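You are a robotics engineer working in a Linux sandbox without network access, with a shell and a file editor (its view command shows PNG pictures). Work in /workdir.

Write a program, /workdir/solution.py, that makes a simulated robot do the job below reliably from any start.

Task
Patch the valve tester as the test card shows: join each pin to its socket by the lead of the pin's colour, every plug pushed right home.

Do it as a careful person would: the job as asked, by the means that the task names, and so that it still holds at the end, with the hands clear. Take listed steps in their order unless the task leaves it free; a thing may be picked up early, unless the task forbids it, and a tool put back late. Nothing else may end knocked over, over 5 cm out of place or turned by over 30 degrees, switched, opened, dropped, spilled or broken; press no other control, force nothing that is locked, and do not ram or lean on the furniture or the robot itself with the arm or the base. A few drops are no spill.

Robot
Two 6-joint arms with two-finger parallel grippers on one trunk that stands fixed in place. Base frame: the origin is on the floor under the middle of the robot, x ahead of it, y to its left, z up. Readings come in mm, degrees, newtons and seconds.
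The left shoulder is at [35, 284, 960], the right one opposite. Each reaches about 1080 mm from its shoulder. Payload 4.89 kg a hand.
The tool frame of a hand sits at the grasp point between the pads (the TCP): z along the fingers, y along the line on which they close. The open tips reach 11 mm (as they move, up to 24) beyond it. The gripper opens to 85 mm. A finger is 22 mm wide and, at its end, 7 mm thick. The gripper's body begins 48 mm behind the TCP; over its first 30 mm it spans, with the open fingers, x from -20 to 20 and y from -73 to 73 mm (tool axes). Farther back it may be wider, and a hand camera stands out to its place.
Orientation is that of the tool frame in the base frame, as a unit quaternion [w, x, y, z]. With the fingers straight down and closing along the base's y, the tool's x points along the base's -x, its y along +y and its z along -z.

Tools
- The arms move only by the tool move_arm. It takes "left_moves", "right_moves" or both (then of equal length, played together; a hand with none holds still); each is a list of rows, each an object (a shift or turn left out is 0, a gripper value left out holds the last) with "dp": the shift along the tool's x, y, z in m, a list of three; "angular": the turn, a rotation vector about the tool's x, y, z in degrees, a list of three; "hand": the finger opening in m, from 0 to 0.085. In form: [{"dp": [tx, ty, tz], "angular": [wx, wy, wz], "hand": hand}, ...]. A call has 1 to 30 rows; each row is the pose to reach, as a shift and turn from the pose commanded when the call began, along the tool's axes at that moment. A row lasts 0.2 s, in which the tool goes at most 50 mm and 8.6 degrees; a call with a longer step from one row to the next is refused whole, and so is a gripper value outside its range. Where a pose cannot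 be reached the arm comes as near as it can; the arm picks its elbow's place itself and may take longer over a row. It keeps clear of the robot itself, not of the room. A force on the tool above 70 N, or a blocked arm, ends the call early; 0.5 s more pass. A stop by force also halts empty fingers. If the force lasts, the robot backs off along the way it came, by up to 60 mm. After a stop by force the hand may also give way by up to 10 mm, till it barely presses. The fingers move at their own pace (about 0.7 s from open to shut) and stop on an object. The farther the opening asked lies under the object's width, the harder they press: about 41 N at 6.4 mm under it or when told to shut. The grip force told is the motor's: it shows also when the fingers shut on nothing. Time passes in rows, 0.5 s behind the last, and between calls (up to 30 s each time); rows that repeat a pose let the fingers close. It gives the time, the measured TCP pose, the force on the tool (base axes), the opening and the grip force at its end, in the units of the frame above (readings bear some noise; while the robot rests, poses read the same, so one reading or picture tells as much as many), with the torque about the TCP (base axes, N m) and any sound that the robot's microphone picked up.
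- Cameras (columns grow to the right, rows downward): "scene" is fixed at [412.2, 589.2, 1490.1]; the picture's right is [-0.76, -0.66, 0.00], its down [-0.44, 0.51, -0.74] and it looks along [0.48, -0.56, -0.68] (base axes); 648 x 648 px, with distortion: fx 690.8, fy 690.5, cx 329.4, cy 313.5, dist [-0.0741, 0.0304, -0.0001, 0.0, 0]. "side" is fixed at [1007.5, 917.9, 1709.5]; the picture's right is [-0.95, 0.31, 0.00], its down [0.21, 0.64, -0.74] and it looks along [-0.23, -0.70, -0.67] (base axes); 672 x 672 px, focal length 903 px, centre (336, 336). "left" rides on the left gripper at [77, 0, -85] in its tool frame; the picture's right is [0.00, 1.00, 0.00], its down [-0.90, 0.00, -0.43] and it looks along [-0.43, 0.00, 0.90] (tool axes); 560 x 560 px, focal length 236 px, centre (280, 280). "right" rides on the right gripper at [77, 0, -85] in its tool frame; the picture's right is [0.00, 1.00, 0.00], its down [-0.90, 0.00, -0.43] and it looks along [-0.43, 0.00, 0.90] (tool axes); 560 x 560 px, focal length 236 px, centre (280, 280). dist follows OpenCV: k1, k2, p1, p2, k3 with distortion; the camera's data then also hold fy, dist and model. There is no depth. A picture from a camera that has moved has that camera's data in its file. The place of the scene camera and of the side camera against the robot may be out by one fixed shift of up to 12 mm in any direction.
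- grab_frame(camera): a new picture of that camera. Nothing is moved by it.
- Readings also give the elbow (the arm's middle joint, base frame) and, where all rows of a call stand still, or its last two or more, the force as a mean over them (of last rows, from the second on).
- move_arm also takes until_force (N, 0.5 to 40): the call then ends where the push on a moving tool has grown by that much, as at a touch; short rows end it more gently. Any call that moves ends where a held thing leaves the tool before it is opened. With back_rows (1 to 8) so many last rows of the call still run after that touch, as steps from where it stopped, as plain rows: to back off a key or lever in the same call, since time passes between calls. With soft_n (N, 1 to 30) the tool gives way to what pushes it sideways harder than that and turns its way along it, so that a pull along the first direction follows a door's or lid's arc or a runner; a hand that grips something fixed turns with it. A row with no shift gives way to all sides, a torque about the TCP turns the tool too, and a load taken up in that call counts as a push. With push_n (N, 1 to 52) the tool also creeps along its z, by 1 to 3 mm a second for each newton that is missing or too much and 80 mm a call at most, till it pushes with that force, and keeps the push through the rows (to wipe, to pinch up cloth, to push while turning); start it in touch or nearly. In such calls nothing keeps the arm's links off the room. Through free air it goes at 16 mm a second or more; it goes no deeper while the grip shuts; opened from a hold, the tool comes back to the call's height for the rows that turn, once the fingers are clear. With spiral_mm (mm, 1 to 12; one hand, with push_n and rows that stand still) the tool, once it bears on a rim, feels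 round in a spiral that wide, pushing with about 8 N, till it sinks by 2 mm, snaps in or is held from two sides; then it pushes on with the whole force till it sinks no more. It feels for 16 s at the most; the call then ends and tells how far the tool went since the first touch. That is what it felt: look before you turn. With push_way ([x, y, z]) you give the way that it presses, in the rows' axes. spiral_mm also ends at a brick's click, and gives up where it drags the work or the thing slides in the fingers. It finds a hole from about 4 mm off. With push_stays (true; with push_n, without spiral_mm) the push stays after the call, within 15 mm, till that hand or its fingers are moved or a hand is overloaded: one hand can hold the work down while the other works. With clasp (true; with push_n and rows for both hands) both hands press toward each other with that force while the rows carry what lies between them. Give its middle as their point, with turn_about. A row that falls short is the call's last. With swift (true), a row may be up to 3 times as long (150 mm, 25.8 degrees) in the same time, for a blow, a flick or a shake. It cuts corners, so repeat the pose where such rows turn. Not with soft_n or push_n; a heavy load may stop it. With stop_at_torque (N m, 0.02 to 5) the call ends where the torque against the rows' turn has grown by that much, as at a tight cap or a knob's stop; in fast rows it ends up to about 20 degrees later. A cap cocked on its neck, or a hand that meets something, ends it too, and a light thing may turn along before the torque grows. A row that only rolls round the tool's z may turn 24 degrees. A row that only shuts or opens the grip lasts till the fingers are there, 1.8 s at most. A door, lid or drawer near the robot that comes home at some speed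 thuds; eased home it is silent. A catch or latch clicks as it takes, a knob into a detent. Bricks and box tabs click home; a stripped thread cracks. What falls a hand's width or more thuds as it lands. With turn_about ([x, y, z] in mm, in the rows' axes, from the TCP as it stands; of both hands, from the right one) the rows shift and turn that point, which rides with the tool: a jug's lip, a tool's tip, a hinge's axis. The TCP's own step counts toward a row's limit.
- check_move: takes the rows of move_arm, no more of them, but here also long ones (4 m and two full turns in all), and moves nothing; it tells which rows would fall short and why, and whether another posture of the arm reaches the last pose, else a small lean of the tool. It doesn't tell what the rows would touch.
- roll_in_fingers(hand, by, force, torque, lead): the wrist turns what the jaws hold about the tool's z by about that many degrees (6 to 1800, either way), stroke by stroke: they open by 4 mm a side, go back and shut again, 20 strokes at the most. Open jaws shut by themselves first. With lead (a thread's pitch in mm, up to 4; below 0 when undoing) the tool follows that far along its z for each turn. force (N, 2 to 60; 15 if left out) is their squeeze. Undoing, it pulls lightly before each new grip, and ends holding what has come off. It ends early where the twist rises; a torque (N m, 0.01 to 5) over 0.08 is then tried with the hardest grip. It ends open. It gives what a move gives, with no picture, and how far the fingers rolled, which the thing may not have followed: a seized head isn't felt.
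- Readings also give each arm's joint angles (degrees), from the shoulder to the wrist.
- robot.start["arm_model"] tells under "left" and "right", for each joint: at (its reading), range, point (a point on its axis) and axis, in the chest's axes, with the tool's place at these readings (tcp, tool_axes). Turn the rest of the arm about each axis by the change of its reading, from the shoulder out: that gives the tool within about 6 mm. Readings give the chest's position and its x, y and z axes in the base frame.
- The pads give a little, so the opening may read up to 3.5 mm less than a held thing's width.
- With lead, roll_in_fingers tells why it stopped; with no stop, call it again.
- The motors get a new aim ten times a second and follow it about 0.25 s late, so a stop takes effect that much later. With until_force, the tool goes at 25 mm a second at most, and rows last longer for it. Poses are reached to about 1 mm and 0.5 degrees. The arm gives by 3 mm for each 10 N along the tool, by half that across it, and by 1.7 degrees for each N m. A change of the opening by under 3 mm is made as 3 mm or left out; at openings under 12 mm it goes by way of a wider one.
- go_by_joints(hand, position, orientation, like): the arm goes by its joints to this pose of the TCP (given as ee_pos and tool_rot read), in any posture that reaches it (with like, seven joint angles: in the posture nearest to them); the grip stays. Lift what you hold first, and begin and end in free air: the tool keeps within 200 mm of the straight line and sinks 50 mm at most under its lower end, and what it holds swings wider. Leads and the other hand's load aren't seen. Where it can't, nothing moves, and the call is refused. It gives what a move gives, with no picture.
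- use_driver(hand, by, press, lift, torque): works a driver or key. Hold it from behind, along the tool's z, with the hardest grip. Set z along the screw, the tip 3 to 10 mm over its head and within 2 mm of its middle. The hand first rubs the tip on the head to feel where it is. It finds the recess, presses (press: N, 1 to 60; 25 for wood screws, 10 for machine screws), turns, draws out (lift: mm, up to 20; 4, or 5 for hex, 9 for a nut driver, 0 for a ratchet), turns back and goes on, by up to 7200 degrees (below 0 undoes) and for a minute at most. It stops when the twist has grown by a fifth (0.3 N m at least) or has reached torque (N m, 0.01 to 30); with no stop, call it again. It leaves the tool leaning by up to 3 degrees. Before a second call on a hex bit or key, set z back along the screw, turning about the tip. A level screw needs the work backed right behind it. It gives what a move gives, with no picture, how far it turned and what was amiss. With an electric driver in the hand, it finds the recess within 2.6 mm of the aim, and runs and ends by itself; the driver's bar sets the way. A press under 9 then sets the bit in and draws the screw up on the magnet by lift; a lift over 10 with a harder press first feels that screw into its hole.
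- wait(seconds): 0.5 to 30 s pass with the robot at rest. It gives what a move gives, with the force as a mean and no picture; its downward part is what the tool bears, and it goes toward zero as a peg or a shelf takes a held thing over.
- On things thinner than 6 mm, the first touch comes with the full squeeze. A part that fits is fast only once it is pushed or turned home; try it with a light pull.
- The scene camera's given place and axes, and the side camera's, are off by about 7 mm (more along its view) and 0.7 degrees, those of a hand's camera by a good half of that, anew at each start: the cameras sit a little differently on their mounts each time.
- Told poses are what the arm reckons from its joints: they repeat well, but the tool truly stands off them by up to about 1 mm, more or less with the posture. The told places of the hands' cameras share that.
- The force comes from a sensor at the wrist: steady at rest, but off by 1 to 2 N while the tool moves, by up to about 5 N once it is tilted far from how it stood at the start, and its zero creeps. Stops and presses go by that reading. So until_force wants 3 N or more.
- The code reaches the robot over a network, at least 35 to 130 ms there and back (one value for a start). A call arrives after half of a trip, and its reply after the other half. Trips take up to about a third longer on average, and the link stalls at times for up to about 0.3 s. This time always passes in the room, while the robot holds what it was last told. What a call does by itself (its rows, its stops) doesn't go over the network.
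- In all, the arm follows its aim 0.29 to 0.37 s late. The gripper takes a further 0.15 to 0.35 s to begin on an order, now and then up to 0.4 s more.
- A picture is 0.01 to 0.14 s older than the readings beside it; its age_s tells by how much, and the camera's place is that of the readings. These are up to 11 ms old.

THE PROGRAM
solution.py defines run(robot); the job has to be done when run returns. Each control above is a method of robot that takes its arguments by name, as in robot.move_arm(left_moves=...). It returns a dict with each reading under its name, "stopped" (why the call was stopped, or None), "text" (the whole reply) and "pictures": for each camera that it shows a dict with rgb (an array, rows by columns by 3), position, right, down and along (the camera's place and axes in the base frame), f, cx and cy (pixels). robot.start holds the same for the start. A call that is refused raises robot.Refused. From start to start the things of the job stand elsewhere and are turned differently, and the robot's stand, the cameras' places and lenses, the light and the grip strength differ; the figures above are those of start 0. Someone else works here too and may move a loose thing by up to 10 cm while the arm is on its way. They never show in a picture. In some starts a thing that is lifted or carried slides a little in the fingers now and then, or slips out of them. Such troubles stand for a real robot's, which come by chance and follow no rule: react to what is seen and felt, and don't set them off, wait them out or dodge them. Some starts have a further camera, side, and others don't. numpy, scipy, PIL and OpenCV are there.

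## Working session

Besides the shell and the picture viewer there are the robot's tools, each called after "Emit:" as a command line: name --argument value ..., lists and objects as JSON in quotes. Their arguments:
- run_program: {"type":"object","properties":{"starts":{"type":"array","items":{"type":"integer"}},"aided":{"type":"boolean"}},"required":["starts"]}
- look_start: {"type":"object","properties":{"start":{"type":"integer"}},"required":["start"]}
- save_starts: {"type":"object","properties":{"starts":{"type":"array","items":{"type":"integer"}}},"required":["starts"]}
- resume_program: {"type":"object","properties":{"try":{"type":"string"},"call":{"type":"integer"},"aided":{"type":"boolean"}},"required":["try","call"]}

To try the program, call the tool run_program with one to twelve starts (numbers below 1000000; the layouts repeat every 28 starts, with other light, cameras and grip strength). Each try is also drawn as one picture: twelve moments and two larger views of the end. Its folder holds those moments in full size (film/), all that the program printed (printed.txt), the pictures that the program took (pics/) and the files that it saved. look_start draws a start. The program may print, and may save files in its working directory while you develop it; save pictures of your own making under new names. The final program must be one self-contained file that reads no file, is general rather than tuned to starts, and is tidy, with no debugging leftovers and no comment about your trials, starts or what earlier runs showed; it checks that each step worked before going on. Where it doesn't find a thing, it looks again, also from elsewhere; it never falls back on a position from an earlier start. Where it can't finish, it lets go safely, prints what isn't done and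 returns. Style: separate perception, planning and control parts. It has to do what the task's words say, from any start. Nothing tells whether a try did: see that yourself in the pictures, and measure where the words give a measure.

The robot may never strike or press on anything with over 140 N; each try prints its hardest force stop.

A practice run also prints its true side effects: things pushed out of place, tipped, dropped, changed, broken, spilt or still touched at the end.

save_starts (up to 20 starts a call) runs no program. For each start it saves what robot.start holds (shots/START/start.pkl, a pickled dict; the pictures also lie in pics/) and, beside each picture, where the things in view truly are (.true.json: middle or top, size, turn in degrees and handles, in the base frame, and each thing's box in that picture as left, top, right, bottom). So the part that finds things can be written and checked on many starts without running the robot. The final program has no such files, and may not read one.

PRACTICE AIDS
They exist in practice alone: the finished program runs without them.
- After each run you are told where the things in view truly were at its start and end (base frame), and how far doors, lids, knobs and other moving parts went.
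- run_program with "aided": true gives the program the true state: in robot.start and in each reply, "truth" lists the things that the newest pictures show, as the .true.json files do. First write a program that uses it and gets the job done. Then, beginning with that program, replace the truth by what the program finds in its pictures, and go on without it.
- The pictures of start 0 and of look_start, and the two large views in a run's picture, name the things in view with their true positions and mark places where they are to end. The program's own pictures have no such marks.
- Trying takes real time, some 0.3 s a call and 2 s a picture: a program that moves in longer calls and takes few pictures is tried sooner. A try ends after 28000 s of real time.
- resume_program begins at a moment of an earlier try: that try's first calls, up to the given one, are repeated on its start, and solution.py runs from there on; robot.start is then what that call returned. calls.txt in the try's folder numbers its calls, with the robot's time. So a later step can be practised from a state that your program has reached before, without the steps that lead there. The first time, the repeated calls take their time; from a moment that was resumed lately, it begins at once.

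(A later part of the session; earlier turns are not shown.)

```bash
cd /workdir; cat src/70_control.py src/75_hands.py src/35_room.py; cat dev_hooks.py e4.py build.sh dev.py show.py
```

```text
# ========================================================================= control

class Arms:
    """Moves both arms to poses in the base frame, and takes the hands' pictures."""

    ROWS_A_CALL, ROW_MM, ROW_DEGREES = 30, 45.0, 8.0

    def __init__(self, robot):
        self.robot, self.reading = robot, robot.start
        self.mounts = {hand: np.zeros(6) for hand in HANDS}
        self.palettes = {hand: None for hand in HANDS}
        self.pops = 0

    def pose(self, hand):
        w, x, y, z = self.reading[hand + "_tool_rot"]
        return Pose(np.array(self.reading[hand + "_ee_pos"], float),
                    Rotation.from_quat([x, y, z, w]).as_matrix())

    def poses(self):
        return {hand: self.pose(hand) for hand in HANDS}

    def opening(self, hand):
        return float(self.reading[hand + "_opening"])

    def holds(self, hand):
        """Whether fingers that were shut on a plug's barrel still have it."""
        return self.opening(hand) > 8

    def force(self, hand):
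        return np.array(self.reading[hand + "_ft_force"], float)

    def is_blocked(self):
        return "blocked" in (self.reading["stopped"] or "")

    def heard(self, sound):
        return any(line.startswith("heard") and sound in line
                   for line in self.reading["text"].splitlines())

    def look(self, hand):
        picture = self.robot.grab_frame(camera=hand)["pictures"][hand]
        return View(hand, picture, self.pose(hand), self.opening(hand),
                    self.mounts[hand], self.palettes[hand])

    def wait(self, seconds):
        self.reading = self.robot.wait(seconds=seconds)

    def send(self, paths, openings=None, **options):
        """One call, with a pose for each row. True if nothing stopped it."""
        rows = {}
        for hand, path in paths.items():
            start = self.pose(hand)
            grip = {"hand": openings[hand] / 1000} if hand in (openings or {}) else {}
            rows[hand + "_moves"] = [
                {"dp": np.round(start.R.T @ (pose.p - start.p) / 1000, 6).tolist(),
                 "angular": np.round(rotation_vector(start.R.T @ pose.R), 3).tolist(), **grip}
                for pose in path]
        try:
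            self.reading = self.robot.move_arm(**rows, **options)
        except self.robot.Refused as refusal:
            raise Setback("a move was refused (%s)" % refusal)
        self.pops += self.heard("pop")
        return not self.reading["stopped"]

    def legs(self, stages, pace):
        """The way through the stages, cut into legs of poses that ease in and out."""
        now = {hand: self.pose(hand) for hand in HANDS if any(hand in stage for stage in stages)}
        for stage in stages:
            goals = {**now, **stage}
            probes = [blend(now[hand], goals[hand], np.linspace(0, 1, 9)) for hand in now]
            distance, angle = 8 * np.max([gap(a, b) for way in probes for a, b in zip(way, way[1:])], 0)
            rows = max(distance / pace, angle / self.ROW_DEGREES, 0.1)
            parts = int(np.ceil(max(rows / 26, angle / 140)))
            ramp = min(3, int(rows / parts / 2 + 0.75))
            steps = np.arange(1, int(np.ceil(rows / parts)) + ramp + 1)
            speeds = np.minimum(np.minimum(steps, steps[::-1]), ramp + 1)
            for part in range(parts):
                shares = (part + np.cumsum(speeds) / speeds.sum()) / parts
                yield {hand: blend(now[hand], goals[hand], shares) for hand in now}
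            now = goals

    def move(self, *stages, pace=ROW_MM, openings=None, **options):
        """Go through stages, each a pose for one or both hands. True if the hands got there."""
        legs = list(self.legs(stages, pace))
        while legs:
            paths = legs.pop(0)
            while legs and all(len(path) + len(legs[0][hand]) <= self.ROWS_A_CALL
                               and max(gap(path[0], pose)[1] for pose in legs[0][hand]) < 150
                               for hand, path in paths.items()):
                paths = {hand: paths[hand] + leg for hand, leg in legs.pop(0).items()}
            if not self.send(paths, openings, **options):
                return False
            misses = [gap(self.pose(hand), path[-1]) for hand, path in paths.items()]
            if np.any(np.max(misses, axis=0) > (10, 3)):
                return False
        return True

    def grip(self, hand, opening):
        """Drive the fingers to an opening and tell the one that they reach."""
        self.send({hand: [self.pose(hand)]}, {hand: opening})
        return self.opening(hand)

    def feel(self, hand, shift, force):
        """Go slowly by a shift, until the push on the hand has grown by this force."""
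        pose, rows = self.pose(hand), min(self.ROWS_A_CALL, int(np.linalg.norm(shift) / 1.6) + 1)
        self.send({hand: [shifted(pose, shift * (row + 1) / rows) for row in range(rows)]},
                  until_force=force)

    def press(self, hand, way, force):
        """Push along a way in the tool's axes until the hand sinks no more."""
        self.send({hand: [self.pose(hand)] * 3}, push_n=force, push_way=way.tolist(), spiral_mm=1)



class Hands:
    """Moves the hands along planned ways, and keeps track of the plugs that they hold."""

    RESISTANCE = 7.0

    def __init__(self, arms, plan):
        self.arms, self.plan = arms, plan
        self.grips, self.badly_held, self.trail = {}, set(), []

    def go(self, *stages, **options):
        if not self.arms.move(*stages, **options):
            raise Setback("a move ended early (%s)" % (self.arms.reading["stopped"] or "it fell short"))
        if not all(self.arms.holds(hand) for hand in self.grips):
            raise Setback("a plug left the fingers")

    def travel(self, goals, openings=None, hanging=None, pace=Arms.ROW_MM):
        """Bring hands to their goals through free air."""
        widths = {hand: max(self.arms.opening(hand), (openings or {}).get(hand, 0)) for hand in HANDS}
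        stages = self.plan.route(self.arms.poses(), goals, widths, hanging)
        self.go(*stages, openings=openings, pace=pace)

    def swing(self, goals):
        """Bring both hands, with one lead between them, to their goals."""
        self.go(*self.plan.swing(self.arms.poses(), self.grips, goals), pace=30)

    def creep(self, *stages):
        """Go where leads may be in the way, and stop at any resistance."""
        self.go(*stages, until_force=self.RESISTANCE)

    def enter(self, stages):
        """Creep through stages, and keep the way back."""
        for stage in stages:
            self.trail.append({hand: self.arms.pose(hand) for hand in stage})
            self.creep(stage)

    def leave(self):
        """Go back the way that was entered."""
        while self.trail:
            self.arms.move(self.trail.pop(), until_force=2 * self.RESISTANCE)

    def settle(self, hand, pose):
        """Take out what a move has left between a hand and its pose."""
        for _ in range(2):
            distance, angle = gap(self.arms.pose(hand), pose)
            if distance > 0.8 or angle > 0.6:
                self.go({hand: pose}, pace=15)

    def rest(self, hand):
        if gap(self.arms.pose(hand), resting(hand))[0] > 10:
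            self.travel({hand: resting(hand)})

    def view_from(self, hand, pose, **options):
        self.travel({hand: pose}, **options)
        return self.arms.look(hand)

    def views_from(self, hand, poses):
        """Views from those of the poses that the hand can take, with the other hand at rest."""
        self.rest(OTHER[hand])
        return [self.view_from(hand, pose) for pose in poses if self.plan.is_free(hand, pose)]

    def note_grip(self, hand, plug):
        """Remember how a plug sits in the fingers, which have centred it."""
        held = plug.in_tool(self.arms.pose(hand))
        self.grips[hand] = Plug(held.tip * (1, 0, 1), unit(held.axis * (1, 0, 1)))
        self.badly_held.discard(hand)
        note("grip", hand, self.grips[hand])

    def held(self, hand):
        """Where the plug in this hand is."""
        return self.grips[hand].in_base(self.arms.pose(hand))


# --- the card and the bench

def card_points(places, flat):
    """For each place (x, y, z, yaw) of the card, where the points (across, up) on it lie."""
    yaw, lean = np.radians(places[:, 3:]), np.radians(CARD_LEAN)
    row = np.hstack([np.sin(yaw), -np.cos(yaw), 0 * yaw])[:, None]
    rise = np.cross(UP, row) * np.sin(lean) + UP * np.cos(lean)
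    return places[:, None, :3] + row * flat[:, :1] + rise * flat[:, 1:]


def find_card(views, tester):
    """The place of the test card, from its colour bars and its edges, and how well the bars fit."""
    shares, half, ones = np.linspace(0.06, 0.94, 12), CARD_WIDTH / 2, np.ones(12)
    along_bar = np.concatenate([np.linspace(CARD_BAR[0] + 4, CARD_BAR[1] - 4, 8),
                                np.add(CARD_BAR, (-5, 5))])
    bar_weights = np.array([1 / 8] * 8 + [-1 / 4] * 2)
    edges = np.vstack([np.column_stack(edge) for edge in (
        (half * (2 * shares - 1), 0 * ones, 0 * ones, ones),
        (half * (2 * shares - 1), CARD_HEIGHT * ones, 0 * ones, -ones),
        (-half * ones, CARD_HEIGHT * shares, ones, 0 * ones),
        (half * ones, CARD_HEIGHT * shares, -ones, 0 * ones))])

    def by_bars(places):
        return np.mean([view.sample(card_points(places, np.column_stack(
            [along_bar, np.full(10, CARD_ROWS[PIN_ROW.index(colour)] + off)])), view.match(colour))
            for view in views for colour in ("red", "green", "blue", "purple")
            for off in (-5, 5)], axis=0) @ bar_weights

    def by_edges(places):
        def blueness(view, margin):
            return np.log(view.sample(card_points(places, edges[:, :2] + margin * edges[:, 2:]))[..., 2] + 10)

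        return np.mean([np.clip(blueness(view, margin) - blueness(view, -margin), -0.5, 0.5)
                        for view in views for margin in (1.5, 3, 6)], axis=(0, 2))

    x, y = tester.origin[:2]
    places = np.array(list(product(np.arange(x + 150, x + 400, 5), np.arange(y - 250, y + 250, 8),
                                   [tester.bench + CARD_STAND], range(-24, 25, 8))))
    best = places[by_bars(places).argmax()]
    for spread in ((6, 6, 3, 4), (2, 2, 1.5, 1)):
        best, _ = climb(lambda places: by_bars(places) + by_edges(places), best, spread, 6, 300)
    return Card(best[:3], best[3]), float(by_bars(best[None])[0])


def inked(views, corner, right, up, width, height):
    """The print on a flat field (0 to 1), from the view that shows all of it best; None if none does."""
    x, y = np.meshgrid(np.linspace(0, width, 140), np.linspace(height, 0, int(140 * height / width)))
    grid = corner + x[..., None] * right + y[..., None] * up
    views = [view for view in views if view.sample(grid, view.clear()).min() > 0.99]
    if not views:
        return None
    view = max(views, key=lambda view: cv2.contourArea(
        view.project(grid[[0, 0, -1, -1], [0, -1, -1, 0]]).astype(np.float32)))
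    grey = view.sample(grid).mean(axis=2)
    ink = 1 - grey / (cv2.blur(cv2.dilate(grey, np.ones((25, 25))), (25, 25)) + 1)
    ink -= np.percentile(ink, 30)
    ink = np.clip(ink / np.percentile(ink, 98), 0, 1)
    blots = cv2.connectedComponents((ink > 0.45).astype(np.uint8))[1]
    return np.where(np.isin(blots, blots[[0, -1]]) & (blots > 0), 0.2, ink).astype(np.float32)


def trimmed(ink):
    """A print without the blank round it."""
    rows, columns = np.nonzero(ink > 0.45 * ink.max() - 1e-6)
    return ink[max(rows.min() - 2, 0):rows.max() + 3, max(columns.min() - 2, 0):columns.max() + 3]


def parted(ink, low, high):
    """A print cut in two at its blankest row of pixels between these shares of its height."""
    ink = trimmed(ink)
    filling = cv2.GaussianBlur(ink.mean(axis=1), (1, 0), 0, sigmaY=1.5).ravel()
    first = int(low * len(ink))
    cut = first + filling[first:int(high * len(ink)) + 1].argmin()
    return [trimmed(ink[:cut]), trimmed(ink[cut:])] if filling[cut] < 0.4 * filling.mean() else [ink]


def word_likeness(a, b):
    """How alike two printed words are (up to 1), whatever their size."""
    width = 20 * a.shape[1] / a.shape[0]
    field = np.pad(cv2.resize(a, (int(width) + 1, 20)), ((5, 5), (12, 12)))
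    sizes = product(np.rint(width + np.linspace(-1, 1, 7) * (2 + width / 16)).clip(2), (18, 20, 22))
    field, *trials = (cv2.GaussianBlur(word, (0, 0), 1.2) for word in
                      [field] + [np.pad(cv2.resize(b, (int(x), y)), 1) for x, y in sizes])
    return max(cv2.matchTemplate(field, trial, cv2.TM_CCOEFF_NORMED).max() for trial in trials
               if trial.shape[1] <= field.shape[1])


def likeness(line, label):
    """How much a line of the card reads like a socket's label, which has a line for each word."""
    words = parted(label, 0.35, 0.65)
    read = [part.T for part in parted(line.T, 0.7, 0.9)] if len(words) == 2 else [trimmed(line)]
    return np.mean([word_likeness(*pair) for pair in zip(read, words)]) if len(read) == len(words) else 0.0


def read_card(card_views, card, panel_views, tester, doubt):
    """The column of each colour's socket, by the card's words and the panel's labels.

    None unless all lines fit their labels, and better by doubt than with any two swapped.
    """
    lines = [inked(card_views, card.origin + card.row * CARD_TEXT[0] + card.rise * (height - 15),
                   card.row, card.rise, np.ptp(CARD_TEXT), 30) for height in CARD_ROWS]
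    corner = tester.uphill * LABEL_TEXT[0] - tester.row * PITCH / 2
    labels = [inked(panel_views, tester.socket(1, column) + corner, tester.row, tester.uphill,
                    PITCH, np.ptp(LABEL_TEXT)) for column in range(9)]
    if any(ink is None for ink in lines + labels):
        return None
    table = np.array([[likeness(line, label) for label in labels] for line in lines])
    columns = linear_sum_assignment(-table)[1]
    fits = np.diag(table[:, columns])
    swap_losses = fits + fits[:, None] - table[:, columns] - table[:, columns].T + np.eye(9)
    note("read", columns, fits * 100, swap_losses.min(axis=0) * 100)
    return dict(zip(PIN_ROW, columns.tolist())) if fits.min() > 0.6 and swap_losses.min() > doubt else None


def bench_ends(views, tester):
    """Where the bare bench ends at its front and at its right, as x and y."""
    step = 4.0
    xs, ys = np.arange(400, 1100, step), np.arange(-1000, 600, step)
    grid = level_grid(xs, ys, tester.bench)
    bare = np.max([view.sample(grid, view.clear() - view.solid())
                   for view in views], axis=0) > 0.5
    return (float(xs[np.argmax(bare.sum(axis=1) * step > 200)]),
            float(ys[np.argmax(bare.sum(axis=0) * step > 100)]))


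def covered_leads(view, leads, height):
    """Pairs (lower, upper) of those leads (colour: plugs) that lie across each other."""
    offsets = np.arange(-320, 321.0)
    grid = level_grid(view.tool.p[0] + offsets, view.tool.p[1] + offsets, height + 3)

    def parts(mask, plugs):
        labels = cv2.connectedComponents(mask.astype(np.uint8))[1]
        cells = [np.round(plug.middle - grid[0, 0])[:2].clip(0, 640).astype(int) for plug in plugs]
        return labels, [labels[i, j] for i, j in cells]

    shown = {colour: view.sample(grid, view.match(colour)) > 0.4 for colour in leads}
    bodies, broken = {}, []
    for colour, plugs in leads.items():
        labels, own = parts(shown[colour], plugs)
        body = np.isin(labels, [label for label in own if label])
        bodies[colour] = cv2.dilate(body.astype(np.uint8), np.ones((5, 5))) > 0
        if len(set(own)) == 2 and all(own):
            broken.append(colour)
    return {(colour, other) for colour in broken for other in leads if other != colour
            and len(set(parts(shown[colour] | bodies[other], leads[colour])[1])) == 1}


# ---------------------------------------------------------------- development hooks
import pickle as _pk, time as _tm, sys as _sys, traceback as _tb, re as _re
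np.set_printoptions(precision=1, suppress=True, linewidth=250)
_N=[0,0]; _T0=_tm.time(); TAG=['']; PEEK=[True]
def _fmt(x):
    if isinstance(x,Plug): return 'Plug(mid %s ax %s)'%(x.middle,np.array2string(x.axis,precision=2))
    if isinstance(x,(float,np.floating)): return '%.2f'%x
    if isinstance(x,dict): return '{'+', '.join('%s: %s'%(k,_fmt(v)) for k,v in x.items())+'}'
    if isinstance(x,(list,tuple)): return '['+', '.join(_fmt(v) for v in x)+']'
    return str(x)
def note(*a):
    with open('log.txt','a') as f: f.write(' '.join(_fmt(x) for x in a)+'\n')
def dump(name,x): _pk.dump(x,open(name+'.pkl','wb'))
def _caller(skip=()):
    f=_sys._getframe(2)
    while f.f_code.co_name.startswith(('<','_')) or f.f_code.co_name in skip: f=f.f_back
    return f.f_code.co_name
_look=Arms.look
def _look2(self,hand):
    r=self.robot.grab_frame(camera=hand); v=View(hand,r['pictures'][hand],self.pose(hand),self.opening(hand),self.mounts[hand],self.palettes[hand]); _N[0]+=1; _N[1]+=1
    tr=[(t['centre'],t['yaw'],t['tilt']) for t in r.get('truth') or [] if t['name']==TAG[0][1:]+' test plug']
    d=dict(v.picture); d['rgb']=cv2.imencode('.png',v.picture['rgb'][:,:,::-1])[1]
    d.update(truth=tr,hand=hand,tool=tuple(v.tool),opening=v.opening,mount=self.mounts[hand],other=tuple(self.pose(OTHER[hand])),other_opening=self.opening(OTHER[hand]),time=self.reading['time'],palette=self.palettes[hand] and self.palettes[hand].__dict__,grips={h:tuple(g) for h,g in getattr(self,'_grips',{}).items()})
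    name=f"s{_N[0]:03d}_{hand}_{_caller(('view_from','views_from','peek'))}{TAG[0]}"
    _pk.dump(d,open(name+'.pkl','wb')); note(f'   [{_N[1]}] snap',name); v.name=name
    return v
Arms.look=_look2
def peek(job,*cams):
    if not PEEK[0]: return
    job.arms._grips=job.grips
    for c in cams:
        if c in HANDS: job.arms.look(c)
        else:
            r=job.arms.robot.grab_frame(camera=c); _N[0]+=1; _N[1]+=1
            name=f"s{_N[0]:03d}_{c}_{_caller(('peek',))}{TAG[0]}.jpg"; cv2.imwrite(name,r['pictures'][c]['rgb'][:,:,::-1]); note(f'   [{_N[1]}] snap',name)
            if r.get('truth'): note('   truth',[(t['centre'],t['yaw'],t['tilt']) for t in r['truth'] if t['name']==TAG[0][1:]+' test plug'])
_send=Arms.send
def _send2(self,paths,openings=None,**o):
    ok=_send(self,paths,openings,**o); _N[1]+=1; r=self.reading
    s=f"   [{_N[1]}] {_caller(('move','go','creep','enter','travel','view_from','views_from','grip','press','feel'))} t={r['time']} real={_tm.time()-_T0:.0f} n={len(next(iter(paths.values())))} {({k:v for k,v in o.items() if k!='push_way'}) or ''}"
    for h in paths: s+=f" {h[0].upper()} {self.pose(h).p} e={gap(self.pose(h),paths[h][-1])[0]:.1f}/{gap(self.pose(h),paths[h][-1])[1]:.1f} F={self.force(h)} o={self.opening(h)}"
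    extra=[l[:150] for l in r['text'].split('\n') if ':' in l and not l.startswith(('left_','right_','time','chest','left joints','right joints','stopped'))]
    note(s,('STOP '+r['stopped'][:130]) if r['stopped'] else '',extra or '')
    for h in paths:
        if ok and not o.get('push_n') and gap(self.pose(h),paths[h][-1])[0]>8:
            a=self.pose(h); b=paths[h][-1]; _N[1]+=1
            note('SHORT',r['text'][:0],r[h+'_joint angles'],self.robot.check_move(**{h+'_moves':[{'dp':(a.R.T@(b.p-a.p)/1000).tolist(),'angular':rotation_vector(a.R.T@b.R).tolist()}]})['text'][:400])
    return ok
Arms.send=_send2
_wait=Arms.wait
def _wait2(self,s):
    _wait(self,s); _N[1]+=1
Arms.wait=_wait2
_patch=Job.patch
def _patch2(self,c):
    TAG[0]='_'+c; self.arms._grips=self.grips; note('=====',c); return _patch(self,c)
Job.patch=_patch2
_run=run
def run(robot):
    try: _run(robot)
    except Exception as e:
        note(_tb.format_exc()); print('failed',TAG,repr(e)[:200])
#!/bin/bash
cd /workdir; cat src/[0-9]*.py "$@" > solution.py; python -c "import ast;ast.parse(open('solution.py').read())"; python -m pyflakes solution.py 2>/dev/null; wc -l solution.py
import glob,pickle,time,os,sys,json,re
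exec(''.join(open(f).read() for f in sorted(glob.glob('/workdir/src/[0-9]*.py'))))
np.set_printoptions(precision=1, suppress=True, linewidth=200)
def V(f,mount=None,pal=None):
    if not os.path.exists(f): f=sorted(glob.glob(f))[0]
    d=pickle.load(open(f,'rb')); d['rgb']=cv2.imdecode(d['rgb'],1)[:,:,::-1]
    if pal is None and d.get('palette'):
        P=Palette.__new__(Palette); P.__dict__.update(d['palette']); pal={d['hand']:P}
    v=View(d['hand'],d,Pose(*d['tool']),d['opening'],d['mount'] if mount is None else mount[d['hand']],pal and pal[d['hand']]); v.name=os.path.basename(f)[:-4]; v.d=d; return v
def bgr(a): return np.ascontiguousarray(np.clip(a,0,255).astype(np.uint8)[:,:,::-1])
def tile(ims,cols,out):
    h=max(i.shape[0] for i in ims); w=max(i.shape[1] for i in ims)
    ims=[cv2.copyMakeBorder(i if i.ndim==3 else cv2.cvtColor(i,cv2.COLOR_GRAY2BGR),0,h-i.shape[0],0,w-i.shape[1],0) for i in ims]
    while len(ims)%cols: ims.append(ims[0]*0)
    cv2.imwrite(out,np.vstack([np.hstack(ims[i:i+cols]) for i in range(0,len(ims),cols)]))
def calib(run):
    o,y,m=pickle.load(open(run+'/calib.pkl','rb'))[:3]; return Tester(o,y),m
def draw(im,v,plug,col=(0,255,255),k=1,off=(0,0)):
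    side=unit(np.cross(plug.axis,plug.middle-v.position))
    pts=[plug.at(s)+side*t for s,t in [(0,0),(17.5,0),(17.5,6),(47.5,6),(47.5,-6),(17.5,-6),(17.5,0)]]
    cv2.polylines(im,[np.round(((v.project(np.array(pts))-off+0.5)*k-0.5)*16).astype(np.int32)],False,col,1,cv2.LINE_AA,4)
def truth(s):
    out={}
    for f in glob.glob(f'/workdir/shots/{s%28}/pics/*.true.json'):
        for t in json.load(open(f))['things']:
            if t['name'].endswith('plug'): out[tuple(t['centre'])]=t
    return list(out.values())
from dev import *
out,cols,size=sys.argv[1],int(sys.argv[2]),int(sys.argv[3]); ims=[]
for f in [f for f in sys.argv[4:] if '_touch' not in f]:
    im=bgr(V(f).rgb) if f.endswith('pkl') else cv2.imread(f)
    im=cv2.resize(im,(size,size),interpolation=cv2.INTER_CUBIC if size>im.shape[0] else cv2.INTER_AREA)
    cv2.putText(im,f.split('start')[-1][:-4],(4,14),0,0.45,(255,255,255),1); ims.append(im)
tile(ims,cols,out)
```

```bash
cd /workdir; ls runs/017_start66 | sed -n 95,135p; grep -n "===== red" -A45 runs/017_start66/log.txt | cut -c1-260 | head -80
```

```text
s082_right_feel_panel_grey.pkl
s083_right_feel_panel_grey.pkl
s083_touch.pkl
s084_right_plug_in_grey.pkl
s085_left_aim_at_plug_brown.pkl
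s086_right_watch_hanging_brown.pkl
s087_right_watch_hanging_brown.pkl
s088_right_take_hanging_brown.pkl
s089_right_take_hanging_brown.pkl
s090_left_watch_hanging_brown.pkl
s091_left_watch_hanging_brown.pkl
s092_left_take_hanging_brown.pkl
s093_left_take_hanging_brown.pkl
s094_right_check_tester_brown.pkl
s095_left_feel_panel_brown.pkl
s096_left_feel_panel_brown.pkl
s096_touch.pkl
s097_left_plug_in_brown.pkl
s098_right_check_tester_brown.pkl
s099_right_feel_panel_brown.pkl
s100_right_feel_panel_brown.pkl
s100_touch.pkl
s101_right_plug_in_brown.pkl
s102_right_aim_at_plug_red.pkl
s103_right_aim_at_plug_red.pkl
s104_right_aim_at_plug_red.pkl
s105_right_pick_up_red.pkl
s106_left_patch_red.pkl
s107_right_patch_red.pkl
s108_scene_patch_red.jpg
s109_right_aim_at_plug_red.pkl
s110_right_pick_up_red.pkl
s111_left_patch_red.pkl
s112_right_patch_red.pkl
s113_scene_patch_red.jpg
s114_right_aim_at_plug_red.pkl
s115_right_pick_up_red.pkl
s116_left_patch_red.pkl
s117_right_patch_red.pkl
s118_scene_patch_red.jpg
s119_right_aim_at_plug_red.pkl
489:===== red
490-pick red Plug(mid [ 798.1 -407.3  746. ] ax [-0.16  0.99  0.  ]) [[19.7  3.2  0. ], -80.83] 0.00
491-   [363] aim_at_plug t=824.5 real=1356 n=30  R [ 798.4 -411.2  824.6] e=1.9/0.4 F=[0.6 0.7 0.6] o=26.0  
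492-   [364] snap s102_right_aim_at_plug_red
493-pick red Plug(mid [ 815.  -425.9  746. ] ax [-0.7   0.71 -0.  ]) [[14.3 14.   0. ], -45.52] 0.00
494-   [365] aim_at_plug t=827.0 real=1359 n=7  R [ 817.9 -429.   826.5] e=0.4/0.3 F=[0.1 0.8 0.5] o=26.0  
495-   [366] snap s103_right_aim_at_plug_red
496-pick red Plug(mid [ 815.6 -425.3  746. ] ax [-0.72  0.69  0.  ]) [[16.9 27.2  0. ], -31.87] 0.20
497-   [367] aim_at_plug t=829.3 real=1362 n=4  R [ 820.3 -428.4  826.9] e=0.6/0.4 F=[ 1.8  1.1 -0.1] o=26.0  
498-   [368] snap s104_right_aim_at_plug_red
499-pick red Plug(mid [ 815.6 -425.9  746. ] ax [-0.71  0.7   0.  ]) [[17.2 27.   0. ], -32.51] 0.16
500-   [369] lower t=831.2 real=1364 n=3  R [ 820.3 -428.5  782.4] e=0.5/0.4 F=[1.4 1.5 0.5] o=26.0  
501-   [370] lower t=832.8 real=1366 n=7 {'until_force': 4} R [ 820.  -428.7  777.6] e=11.3/0.4 F=[1.3 0.5 1.6] o=26.0 STOP stopped in row 5 (right hand): the force on the tool changed by as much as was asked; the commanded pose now lies on the row's lin 
502-   [371] snap s105_right_pick_up_red
503-   [372] pick_up t=834.1 real=1368 n=1  R [ 820.  -428.6  777.6] e=0.1/0.0 F=[1.7 0.8 0.8] o=31.9  
504-SETBACK red the fingers missed the plug
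505-   [373] snap s106_left_patch_red
506-   [374] snap s107_right_patch_red
507-   [375] snap s108_scene_patch_red.jpg
508-   [377] leave t=837.2 real=1371 n=1 {'until_force': 14.0} R [ 820.6 -429.4  791. ] e=0.5/0.4 F=[ 1.8  0.6 -1.1] o=31.9  
509-   [378] leave t=839.2 real=1372 n=2 {'until_force': 14.0} R [ 820.7 -429.   826.8] e=0.5/0.3 F=[ 1.8  0.8 -0.4] o=31.9  
510-pick red Plug(mid [ 815.6 -425.9  746. ] ax [-0.71  0.7   0.  ]) [[17.2 27.   0. ], -32.51] 0.30
511-   [379] aim_at_plug t=840.8 real=1373 n=1  R [ 820.6 -428.9  825.8] e=0.6/0.4 F=[2.1 0.6 0. ] o=26.0  
512-   [380] snap s109_right_aim_at_plug_red
513-pick red Plug(mid [ 815.1 -426.4  746. ] ax [-0.72  0.69  0.  ]) [[16.8 27.2  0. ], -31.76] 0.17
514-   [381] lower t=842.7 real=1375 n=3  R [ 820.  -429.3  782.7] e=0.4/0.2 F=[1.6 0.8 0.3] o=26.0  
515-   [382] lower t=844.2 real=1377 n=7 {'until_force': 4} R [ 819.8 -429.5  777.4] e=11.1/0.2 F=[1.4 0.5 1.7] o=26.0 STOP stopped in row 5 (right hand): the force on the tool changed by as much as was asked; the commanded pose now lies on the row's lin 
516-   [383] snap s110_right_pick_up_red
517-   [384] pick_up t=845.6 real=1379 n=1  R [ 819.8 -429.5  777.4] e=0.0/0.1 F=[1.6 1.3 0.6] o=31.9  
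518-SETBACK red the fingers missed the plug
519-   [385] snap s111_left_patch_red
520-   [386] snap s112_right_patch_red
521-   [387] snap s113_scene_patch_red.jpg
522-   [389] leave t=848.6 real=1382 n=1 {'until_force': 14.0} R [ 820.1 -429.7  791.6] e=0.4/0.4 F=[2.  0.9 0. ] o=31.9  
523-   [390] leave t=850.6 real=1383 n=2 {'until_force': 14.0} R [ 820.2 -429.3  825.9] e=0.5/0.5 F=[ 2.3  1.1 -0.7] o=31.9  
524-pick red Plug(mid [ 815.1 -426.4  746. ] ax [-0.72  0.69  0.  ]) [[16.8 27.2  0. ], -31.76] 0.29
525-   [391] aim_at_plug t=852.2 real=1384 n=1  R [ 819.6 -429.3  826.8] e=0.6/0.4 F=[ 1.7  1.3 -0.8] o=26.0  
526-   [392] snap s114_right_aim_at_plug_red
527-pick red Plug(mid [ 814.7 -426.3  746. ] ax [-0.72  0.69 -0.  ]) [[16.8 27.2  0. ], -31.65] 0.15
528-   [393] lower t=854.1 real=1386 n=3  R [ 819.5 -429.   782. ] e=0.5/0.3 F=[1.7 1.3 0.2] o=26.0  
529-   [394] lower t=855.5 real=1388 n=6 {'until_force': 4} R [ 819.6 -429.2  777.2] e=10.9/0.3 F=[1.7 1.1 1.6] o=25.5 STOP stopped in row 4 (right hand): the force on the tool changed by as much as was asked; the commanded pose now lies on the row's lin 
530-   [395] snap s115_right_pick_up_red
531-   [396] pick_up t=856.9 real=1390 n=1  R [ 819.6 -429.2  777.3] e=0.1/0.0 F=[2.1 1.2 0.5] o=31.6  
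532-SETBACK red the fingers missed the plug
533-   [397] snap s116_left_patch_red
534-   [398] snap s117_right_patch_red
--
913:===== red
914-pick red Plug(mid [ 815.1 -426.9  746. ] ax [-0.72  0.69 -0.  ]) [[16.8 27.2  0. ], -31.63] 0.28
915-   [691] aim_at_plug t=1395.4 real=2242 n=21  R [ 820.3 -429.8  825.5] e=0.9/0.3 F=[1.8 0.5 1.5] o=26.0  
916-   [692] snap s209_right_aim_at_plug_red
917-pick red Plug(mid [ 814.4 -426.2  746. ] ax [-0.72  0.69  0.  ]) [[16.8 27.2 -0. ], -31.70] 0.15
918-   [693] lower t=1397.4 real=2244 n=3  R [ 819.3 -428.8  782.2] e=0.5/0.2 F=[0.9 1.3 1.1] o=26.0  
919-   [694] lower t=1398.8 real=2245 n=6 {'until_force': 4} R [ 819.4 -428.8  777.2] e=10.9/0.2 F=[1.1 0.9 2.8] o=26.0 STOP stopped in row 4 (right hand): the force on the tool changed by as much as was asked; the commanded pose now lies on the row's lin 
920-   [695] snap s210_right_pick_up_red
921-   [696] pick_up t=1400.2 real=2247 n=1  R [ 819.3 -428.7  777.2] e=0.1/0.2 F=[1.6 1.  1.3] o=31.9  
922-SETBACK red the fingers missed the plug
923-   [697] snap s211_left_patch_red
924-   [698] snap s212_right_patch_red
925-   [699] snap s213_scene_patch_red.jpg
926-   [701] leave t=1403.2 real=2250 n=1 {'until_force': 14.0} R [ 818.8 -429.4  791.1] e=0.6/0.5 F=[ 1.9  1.3 -0.2] o=31.9  
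927-   [702] leave t=1405.3 real=2251 n=2 {'until_force': 14.0} R [ 819.6 -429.   827. ] e=0.7/0.3 F=[1.5 1.1 0.1] o=31.9  
928-pick red Plug(mid [ 814.4 -426.2  746. ] ax [-0.72  0.69  0.  ]) [[16.8 27.2 -0. ], -31.70] 0.28
929-   [703] aim_at_plug t=1406.9 real=2252 n=1  R [ 819.7 -429.2  825.9] e=0.6/0.3 F=[1.8 0.5 1.2] o=26.0  
930-   [704] snap s214_right_aim_at_plug_red
931-pick red Plug(mid [ 815.2 -427.4  746. ] ax [-0.72  0.69  0.  ]) [[16.9 27.2 -0. ], -31.96] 0.17
932-   [705] lower t=1408.8 real=2254 n=3  R [ 819.4 -430.6  781.9] e=0.8/0.2 F=[2.1 0.8 1.7] o=26.0  
933-   [706] settle t=1409.7 real=2255 n=1  R [ 821.  -431.   783.1] e=1.3/0.3 F=[2.  0.7 1.4] o=26.0  
934-   [707] settle t=1410.6 real=2255 n=1  R [ 820.3 -430.1  781.9] e=0.6/0.4 F=[1.6 0.8 1. ] o=26.0  
935-   [708] lower t=1412.1 real=2257 n=6 {'until_force': 4} R [ 819.9 -430.6  777.4] e=11.1/0.4 F=[2.5 1.  1.5] o=26.0 STOP stopped in row 5 (right hand): the force on the tool changed by as much as was asked; the commanded pose now lies on the row's lin 
936-   [709] snap s215_right_pick_up_red
937-   [710] pick_up t=1413.5 real=2259 n=1  R [ 819.8 -430.5  777.4] e=0.1/0.0 F=[2.4 0.9 0.6] o=31.9  
938-SETBACK red the fingers missed the plug
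939-   [711] snap s216_left_patch_red
940-   [712] snap s217_right_patch_red
941-   [713] snap s218_scene_patch_red.jpg
942-   [715] leave t=1416.5 real=2263 n=1 {'until_force': 14.0} R [ 819.5 -430.4  791.4] e=0.6/0.5 F=[1.2 1.  0. ] o=31.9  
943-   [716] leave t=1418.6 real=2264 n=2 {'until_force': 14.0} R [ 820.7 -430.3  825.7] e=0.9/0.2 F=[1.6 0.9 1. ] o=31.9  
944-pick red Plug(mid [ 815.2 -427.4  746. ] ax [-0.72  0.69  0.  ]) [[16.9 27.2 -0. ], -31.96] 0.28
945-   [717] aim_at_plug t=1420.1 real=2265 n=1  R [ 820.1 -430.7  826.7] e=0.4/0.3 F=[1.2 1.  0.4] o=26.0  
```

```bash
cd /workdir; python show.py v/a.png 2 700 runs/017_start66/s10[2-5]_right*.pkl; cat crop.py; grep -n "^leads" runs/017_start66/log.txt | cut -c1-1500
```

```text
from dev import *
# crop.py out cols x0 y0 x1 y1 k files...
out,cols=sys.argv[1],int(sys.argv[2]); x0,y0,x1,y1,k=map(int,sys.argv[3:8]); ims=[]
for f in sys.argv[8:]:
    im=bgr(V(f).rgb) if f.endswith('pkl') else cv2.imread(f)
    im=cv2.resize(im[y0:y1,x0:x1],None,fx=k,fy=k,interpolation=cv2.INTER_CUBIC)
    im=(255*(im/255.)**0.75).astype(np.uint8)
    cv2.putText(im,f.split('start')[-1][:-4].replace('take_hanging','th').replace('plug_in','pi'),(2,12),0,0.4,(255,255,255),1); ims.append(im)
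tile(ims,cols,out)
41:leads {red: [[0.80, [ 798.1 -407.3  746. ], 0.66], [0.77, [ 833.1 -409.3  746. ], 0.67]], yellow: [[0.79, [ 644.7 -360.2  746. ], 0.74], [0.78, [ 678.5 -361.2  746. ], 0.78]], green: [[0.77, [727.2  48.1 746. ], 0.53], [0.74, [761.2  48.3 746. ], 0.33]], blue: [[0.72, [ 912.1 -455.9  746. ], 0.31], [0.71, [ 879.8 -446.7  746. ], 0.44]], purple: [[0.70, [950.5 101.2 746. ], 0.15], [0.69, [984.2 105.4 746. ], 0.08]], grey: [[0.70, [ 718.  -417.1  746. ], 0.24], [0.82, [ 752.  -415.1  746. ], 0.25]], white: [[0.80, [828.9  42.6 746. ], 0.90], [0.87, [794.9  42.4 746. ], 0.90]], brown: [[0.74, [658.3  50.4 746. ], 0.05], [0.74, [692.2  53.1 746. ], 0.15]], orange: [[0.74, [899.2  60.  746. ], 0.59], [0.76, [865.8  59.9 746. ], 0.66]]}
```

View /workdir/v/a.png

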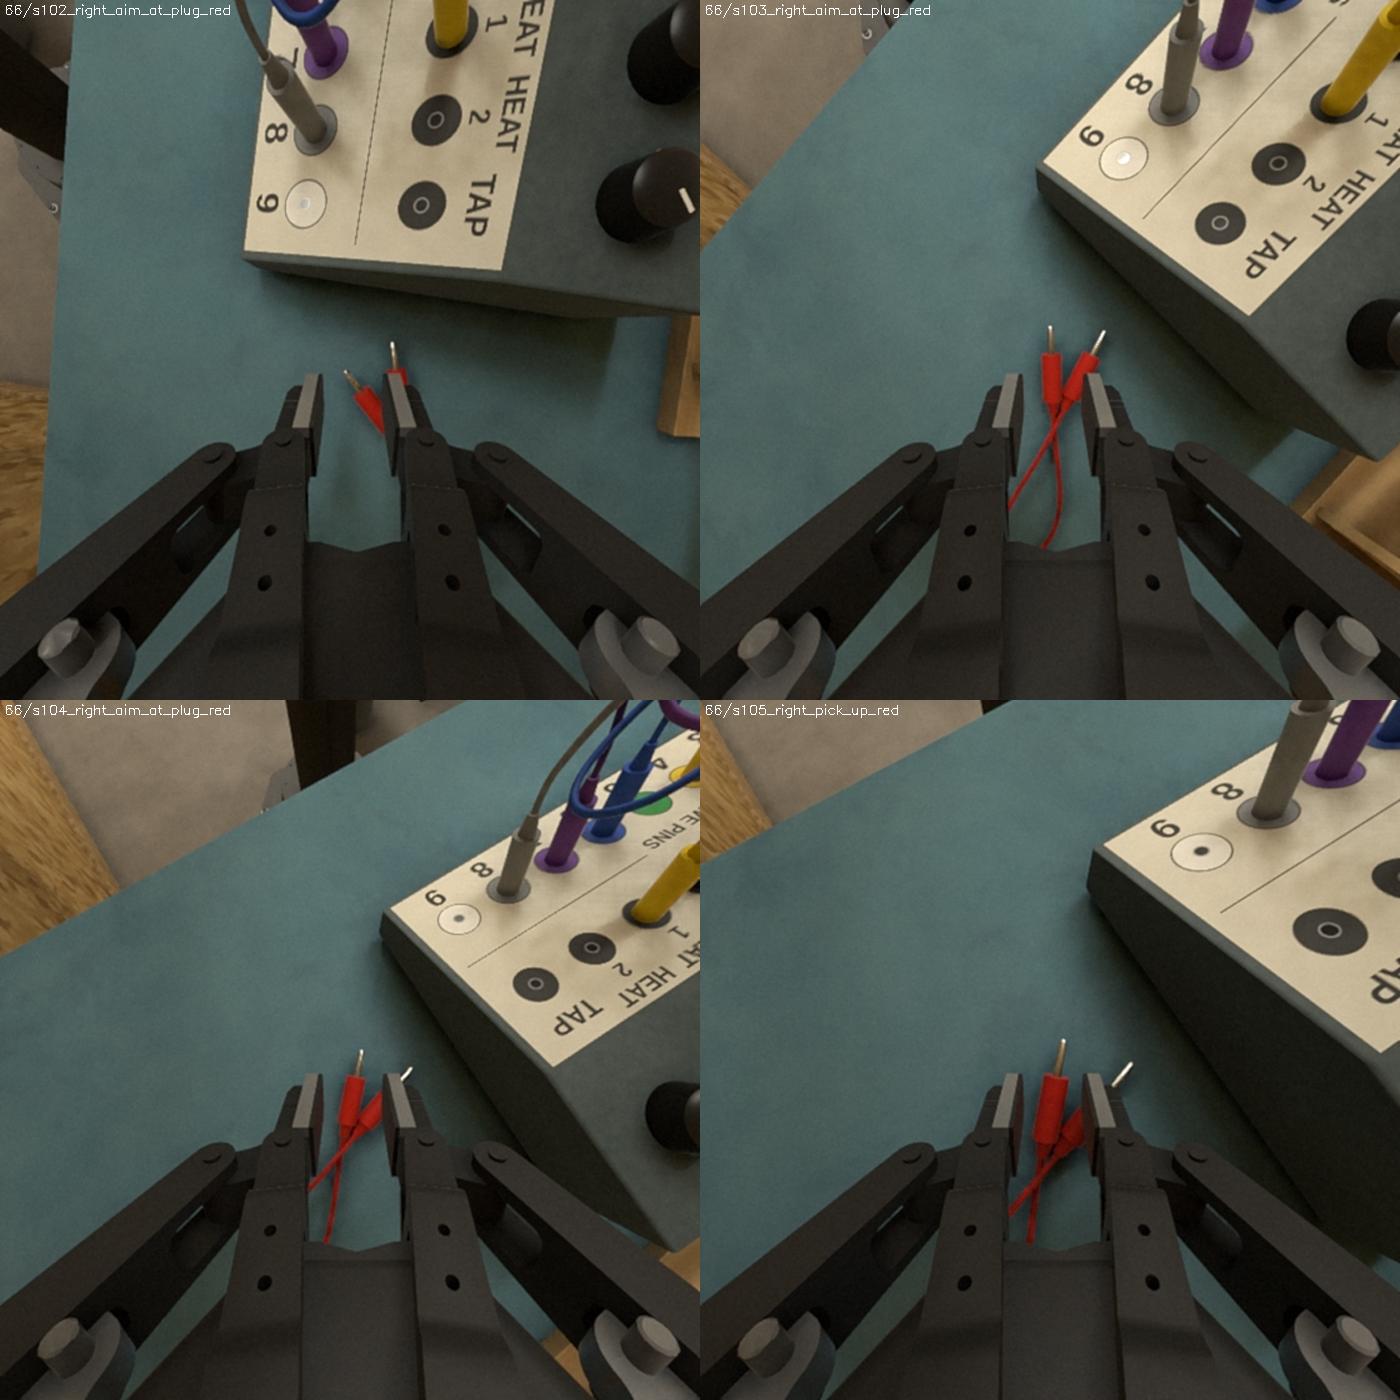

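```bash
cd /workdir; cat ed.py; cat src/50_kin.py | sed -n 1,80p; grep -h "pick_up t=" runs/01[67]_start*/log.txt | grep -o "o=[0-9.]*" | sort | uniq -c | sort -k2 | tr '\n' ' '; grep -h "^pick " runs/01[67]_start*/log.txt | awk '{print $NF}' | sort | uniq -c | tr '\n' ' '; cat e8.py
```

```text
def sub(path,old,new,count=1):
    s=open(path).read(); assert old in s,(path,old[:60]); open(path,'w').write(s.replace(old,new,count))
def cut(path,start,end,new):
    s=open(path).read(); i=s.index(start); j=s.index(end,i) if end else len(s); open(path,'w').write(s[:i]+new+s[j:])
J='src/80_job.py'; C='src/70_control.py'; P='src/55_plan.py'; H='src/00_head.py'; G='src/30_plugs.py'; R='src/35_room.py'; N='src/20_panel.py'; K='src/50_kin.py'
# ======================================================================== planning

class ArmModel:
    """One arm's kinematics, from the robot's description of its joints."""

    def __init__(self, model, chest):
        self.used = [i for i, (low, high) in enumerate(model["range"]) if high > low]
        self.home = np.array(model["at"])[self.used]
        self.limits = np.array(model["range"])[self.used].T + [[4, 4, 14, 6, 0, 5],
                                                               [-4, -4, -4, -6, 0, -5]]
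        self.limits[:, 4] = 16, 164
        self.points = chest.p + np.array(model["point"])[self.used] @ chest.R.T
        self.axes = unit(np.array(model["axis"])[self.used]) @ chest.R.T
        tool = np.array(model["tool_axes"]) @ chest.R.T
        self.tool = Pose(chest.p + chest.R @ model["tcp"], frame(tool[2], tool[0]))

    def forward(self, joints):
        """The tool's pose, and a point on each joint with the joint's axis."""
        R, shift = np.eye(3), np.zeros(3)
        points, axes = np.empty((6, 3)), np.empty((6, 3))
        for i, angle in enumerate(joints - self.home):
            points[i], axes[i] = R @ self.points[i] + shift, R @ self.axes[i]
            R = R @ turn(self.axes[i], angle)
            shift = points[i] - R @ self.points[i]
        return Pose(R @ self.tool.p + shift, R @ self.tool.R), points, axes

    def solve(self, pose):
        """Joint angles for a pose, in the arm's posture at the start; None if out of reach."""
        roll = tilt_and_roll(pose.R)[1] - tilt_and_roll(self.tool.R)[1]
        joints = self.home + np.eye(6)[5] * roll * np.sign(self.axes[5, 2])
        for _ in range(16):
            tool, points, axes = self.forward(joints)
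            miss = np.concatenate([pose.p - tool.p,
                                   200 * np.radians(rotation_vector(pose.R @ tool.R.T))])
            if np.linalg.norm(miss) < 0.5:
                return joints
            jacobian = np.vstack([np.cross(axes, tool.p - points).T, 200 * axes.T])
            step = np.degrees(np.linalg.solve(jacobian.T @ jacobian + 25 * np.eye(6),
                                              jacobian.T @ miss))
            joints = joints + step * min(1.0, 25 / (np.abs(step).max() + 1e-9))
        return None

    def strain(self, joints):
        """By how many degrees the joints overstep their limits."""
        return float(np.max([self.limits[0] - joints, joints - self.limits[1], np.zeros(6)]))

    def balls(self, joints):
        """Balls (x, y, z, radius) that cover the forearm and the wrist."""
        tool, points, _ = self.forward(joints)
        elbow, first, second, flange = points[2:6]
        third = flange - tool.R[:, 2] * 100
        centres = [elbow + (first - elbow) * share for share in (0, 0.25, 0.5, 0.75)]
        centres += [first, (first + second) / 2, second, (second + third) / 2, third]
        return np.column_stack([centres, [70, 52, 48, 48, 66, 46, 64, 46, 58]])


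def hand_balls(pose, opening):
    """Balls (x, y, z, radius) that cover a hand and its camera; the first four are the pads."""
    half, tip = opening / 2, finger_tip(opening)
    balls = [(x, side * (half + 3.5), tip - 6, 7) for x in (-6, 6) for side in (-1, 1)]
    for side in (-1, 1):
        balls += [(0, side * (half + 4), tip - 24, 12), (0, side * (half + 7), tip - 46, 17),
                  (0, side * (half / 2 + 30), -52, 24)]
    balls += [(0, 0, -72, 36), (0, 0, -105, 42), (-40, 0, -100, 25), (52, 0, -105, 18),
              (82, 0, -96, 23), (0, 0, -150, 43), (0, 0, -195, 44)]
    balls = np.array(balls, float)
    return np.column_stack([pose.p + balls[:, :3] @ pose.R.T, balls[:, 3]])


def balls_gap(a, b):
    apart = np.linalg.norm(a[:, None, :3] - b[None, :, :3], axis=2)
    return float(np.min(apart - a[:, 3:] - b[:, 3]))


      1 o=11.0       1 o=11.1      10 o=11.2       1 o=11.3      90 o=11.5      57 o=11.6      42 o=11.7       9 o=11.8       3 o=12.0       1 o=12.1       1 o=12.2       1 o=12.5       8 o=31.6      22 o=31.9     226 0.00      44 0.01      12 0.02      10 0.03      15 0.04      12 0.05      10 0.06       5 0.07      12 0.08       7 0.09       8 0.10       7 0.11       8 0.12       5 0.13      11 0.14      11 0.15       7 0.16      12 0.17       4 0.18       5 0.19       5 0.20       2 0.21       4 0.22       4 0.23       3 0.25       1 0.26       5 0.27      25 0.28       2 0.29       4 0.30       3 0.31       2 0.32       3 0.34       2 0.35       2 0.38       1 0.39       1 0.42       1 0.44       1 0.49       2 0.57       1 0.64       1 0.74 def run(robot):
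    job=Job(robot); A=job.arms; TAG[0]='_blue'
    T=job.plan.tester=Tester([743.7,-113.3,782.2],2.67); A.mounts={'left':np.array([-0.2,1.9,-4.,0.5,-0.5,-0.1]),'right':np.zeros(6)}
    h='left'; job.grips[h]=Plug(np.array([22.6,-0.2,44.2]),turn(EY,35.58)@UP)
    A.look(h)
    A.grip(h,15); note(A.force(h),A.reading['left_moment']); A.wait(2); A.look(h)
    A.grip(h,SHUT); note(A.force(h),A.reading['left_moment']); A.look(h)
    for f in (24,40):
        d=job.sink(h,T,PIN_END+25,f); note('PUSH',f,d,A.heard('snap'))
        if A.heard('snap'): break
    A.look(h)
    A.grip(h,23); p=A.pose(h)
    A.move({h:backed(p,60)},pace=5,until_force=6); A.look(h)
    A.move({h:p},pace=5,until_force=6); A.grip(h,SHUT)
    for f in (8,12,16,20,26):
        A.feel(h,T.normal*30,f); note('PULL',f,(A.pose(h).p-p.p)@T.normal,A.heard('pop'))
        if not A.reading['stopped']: break
    A.look(h)
```

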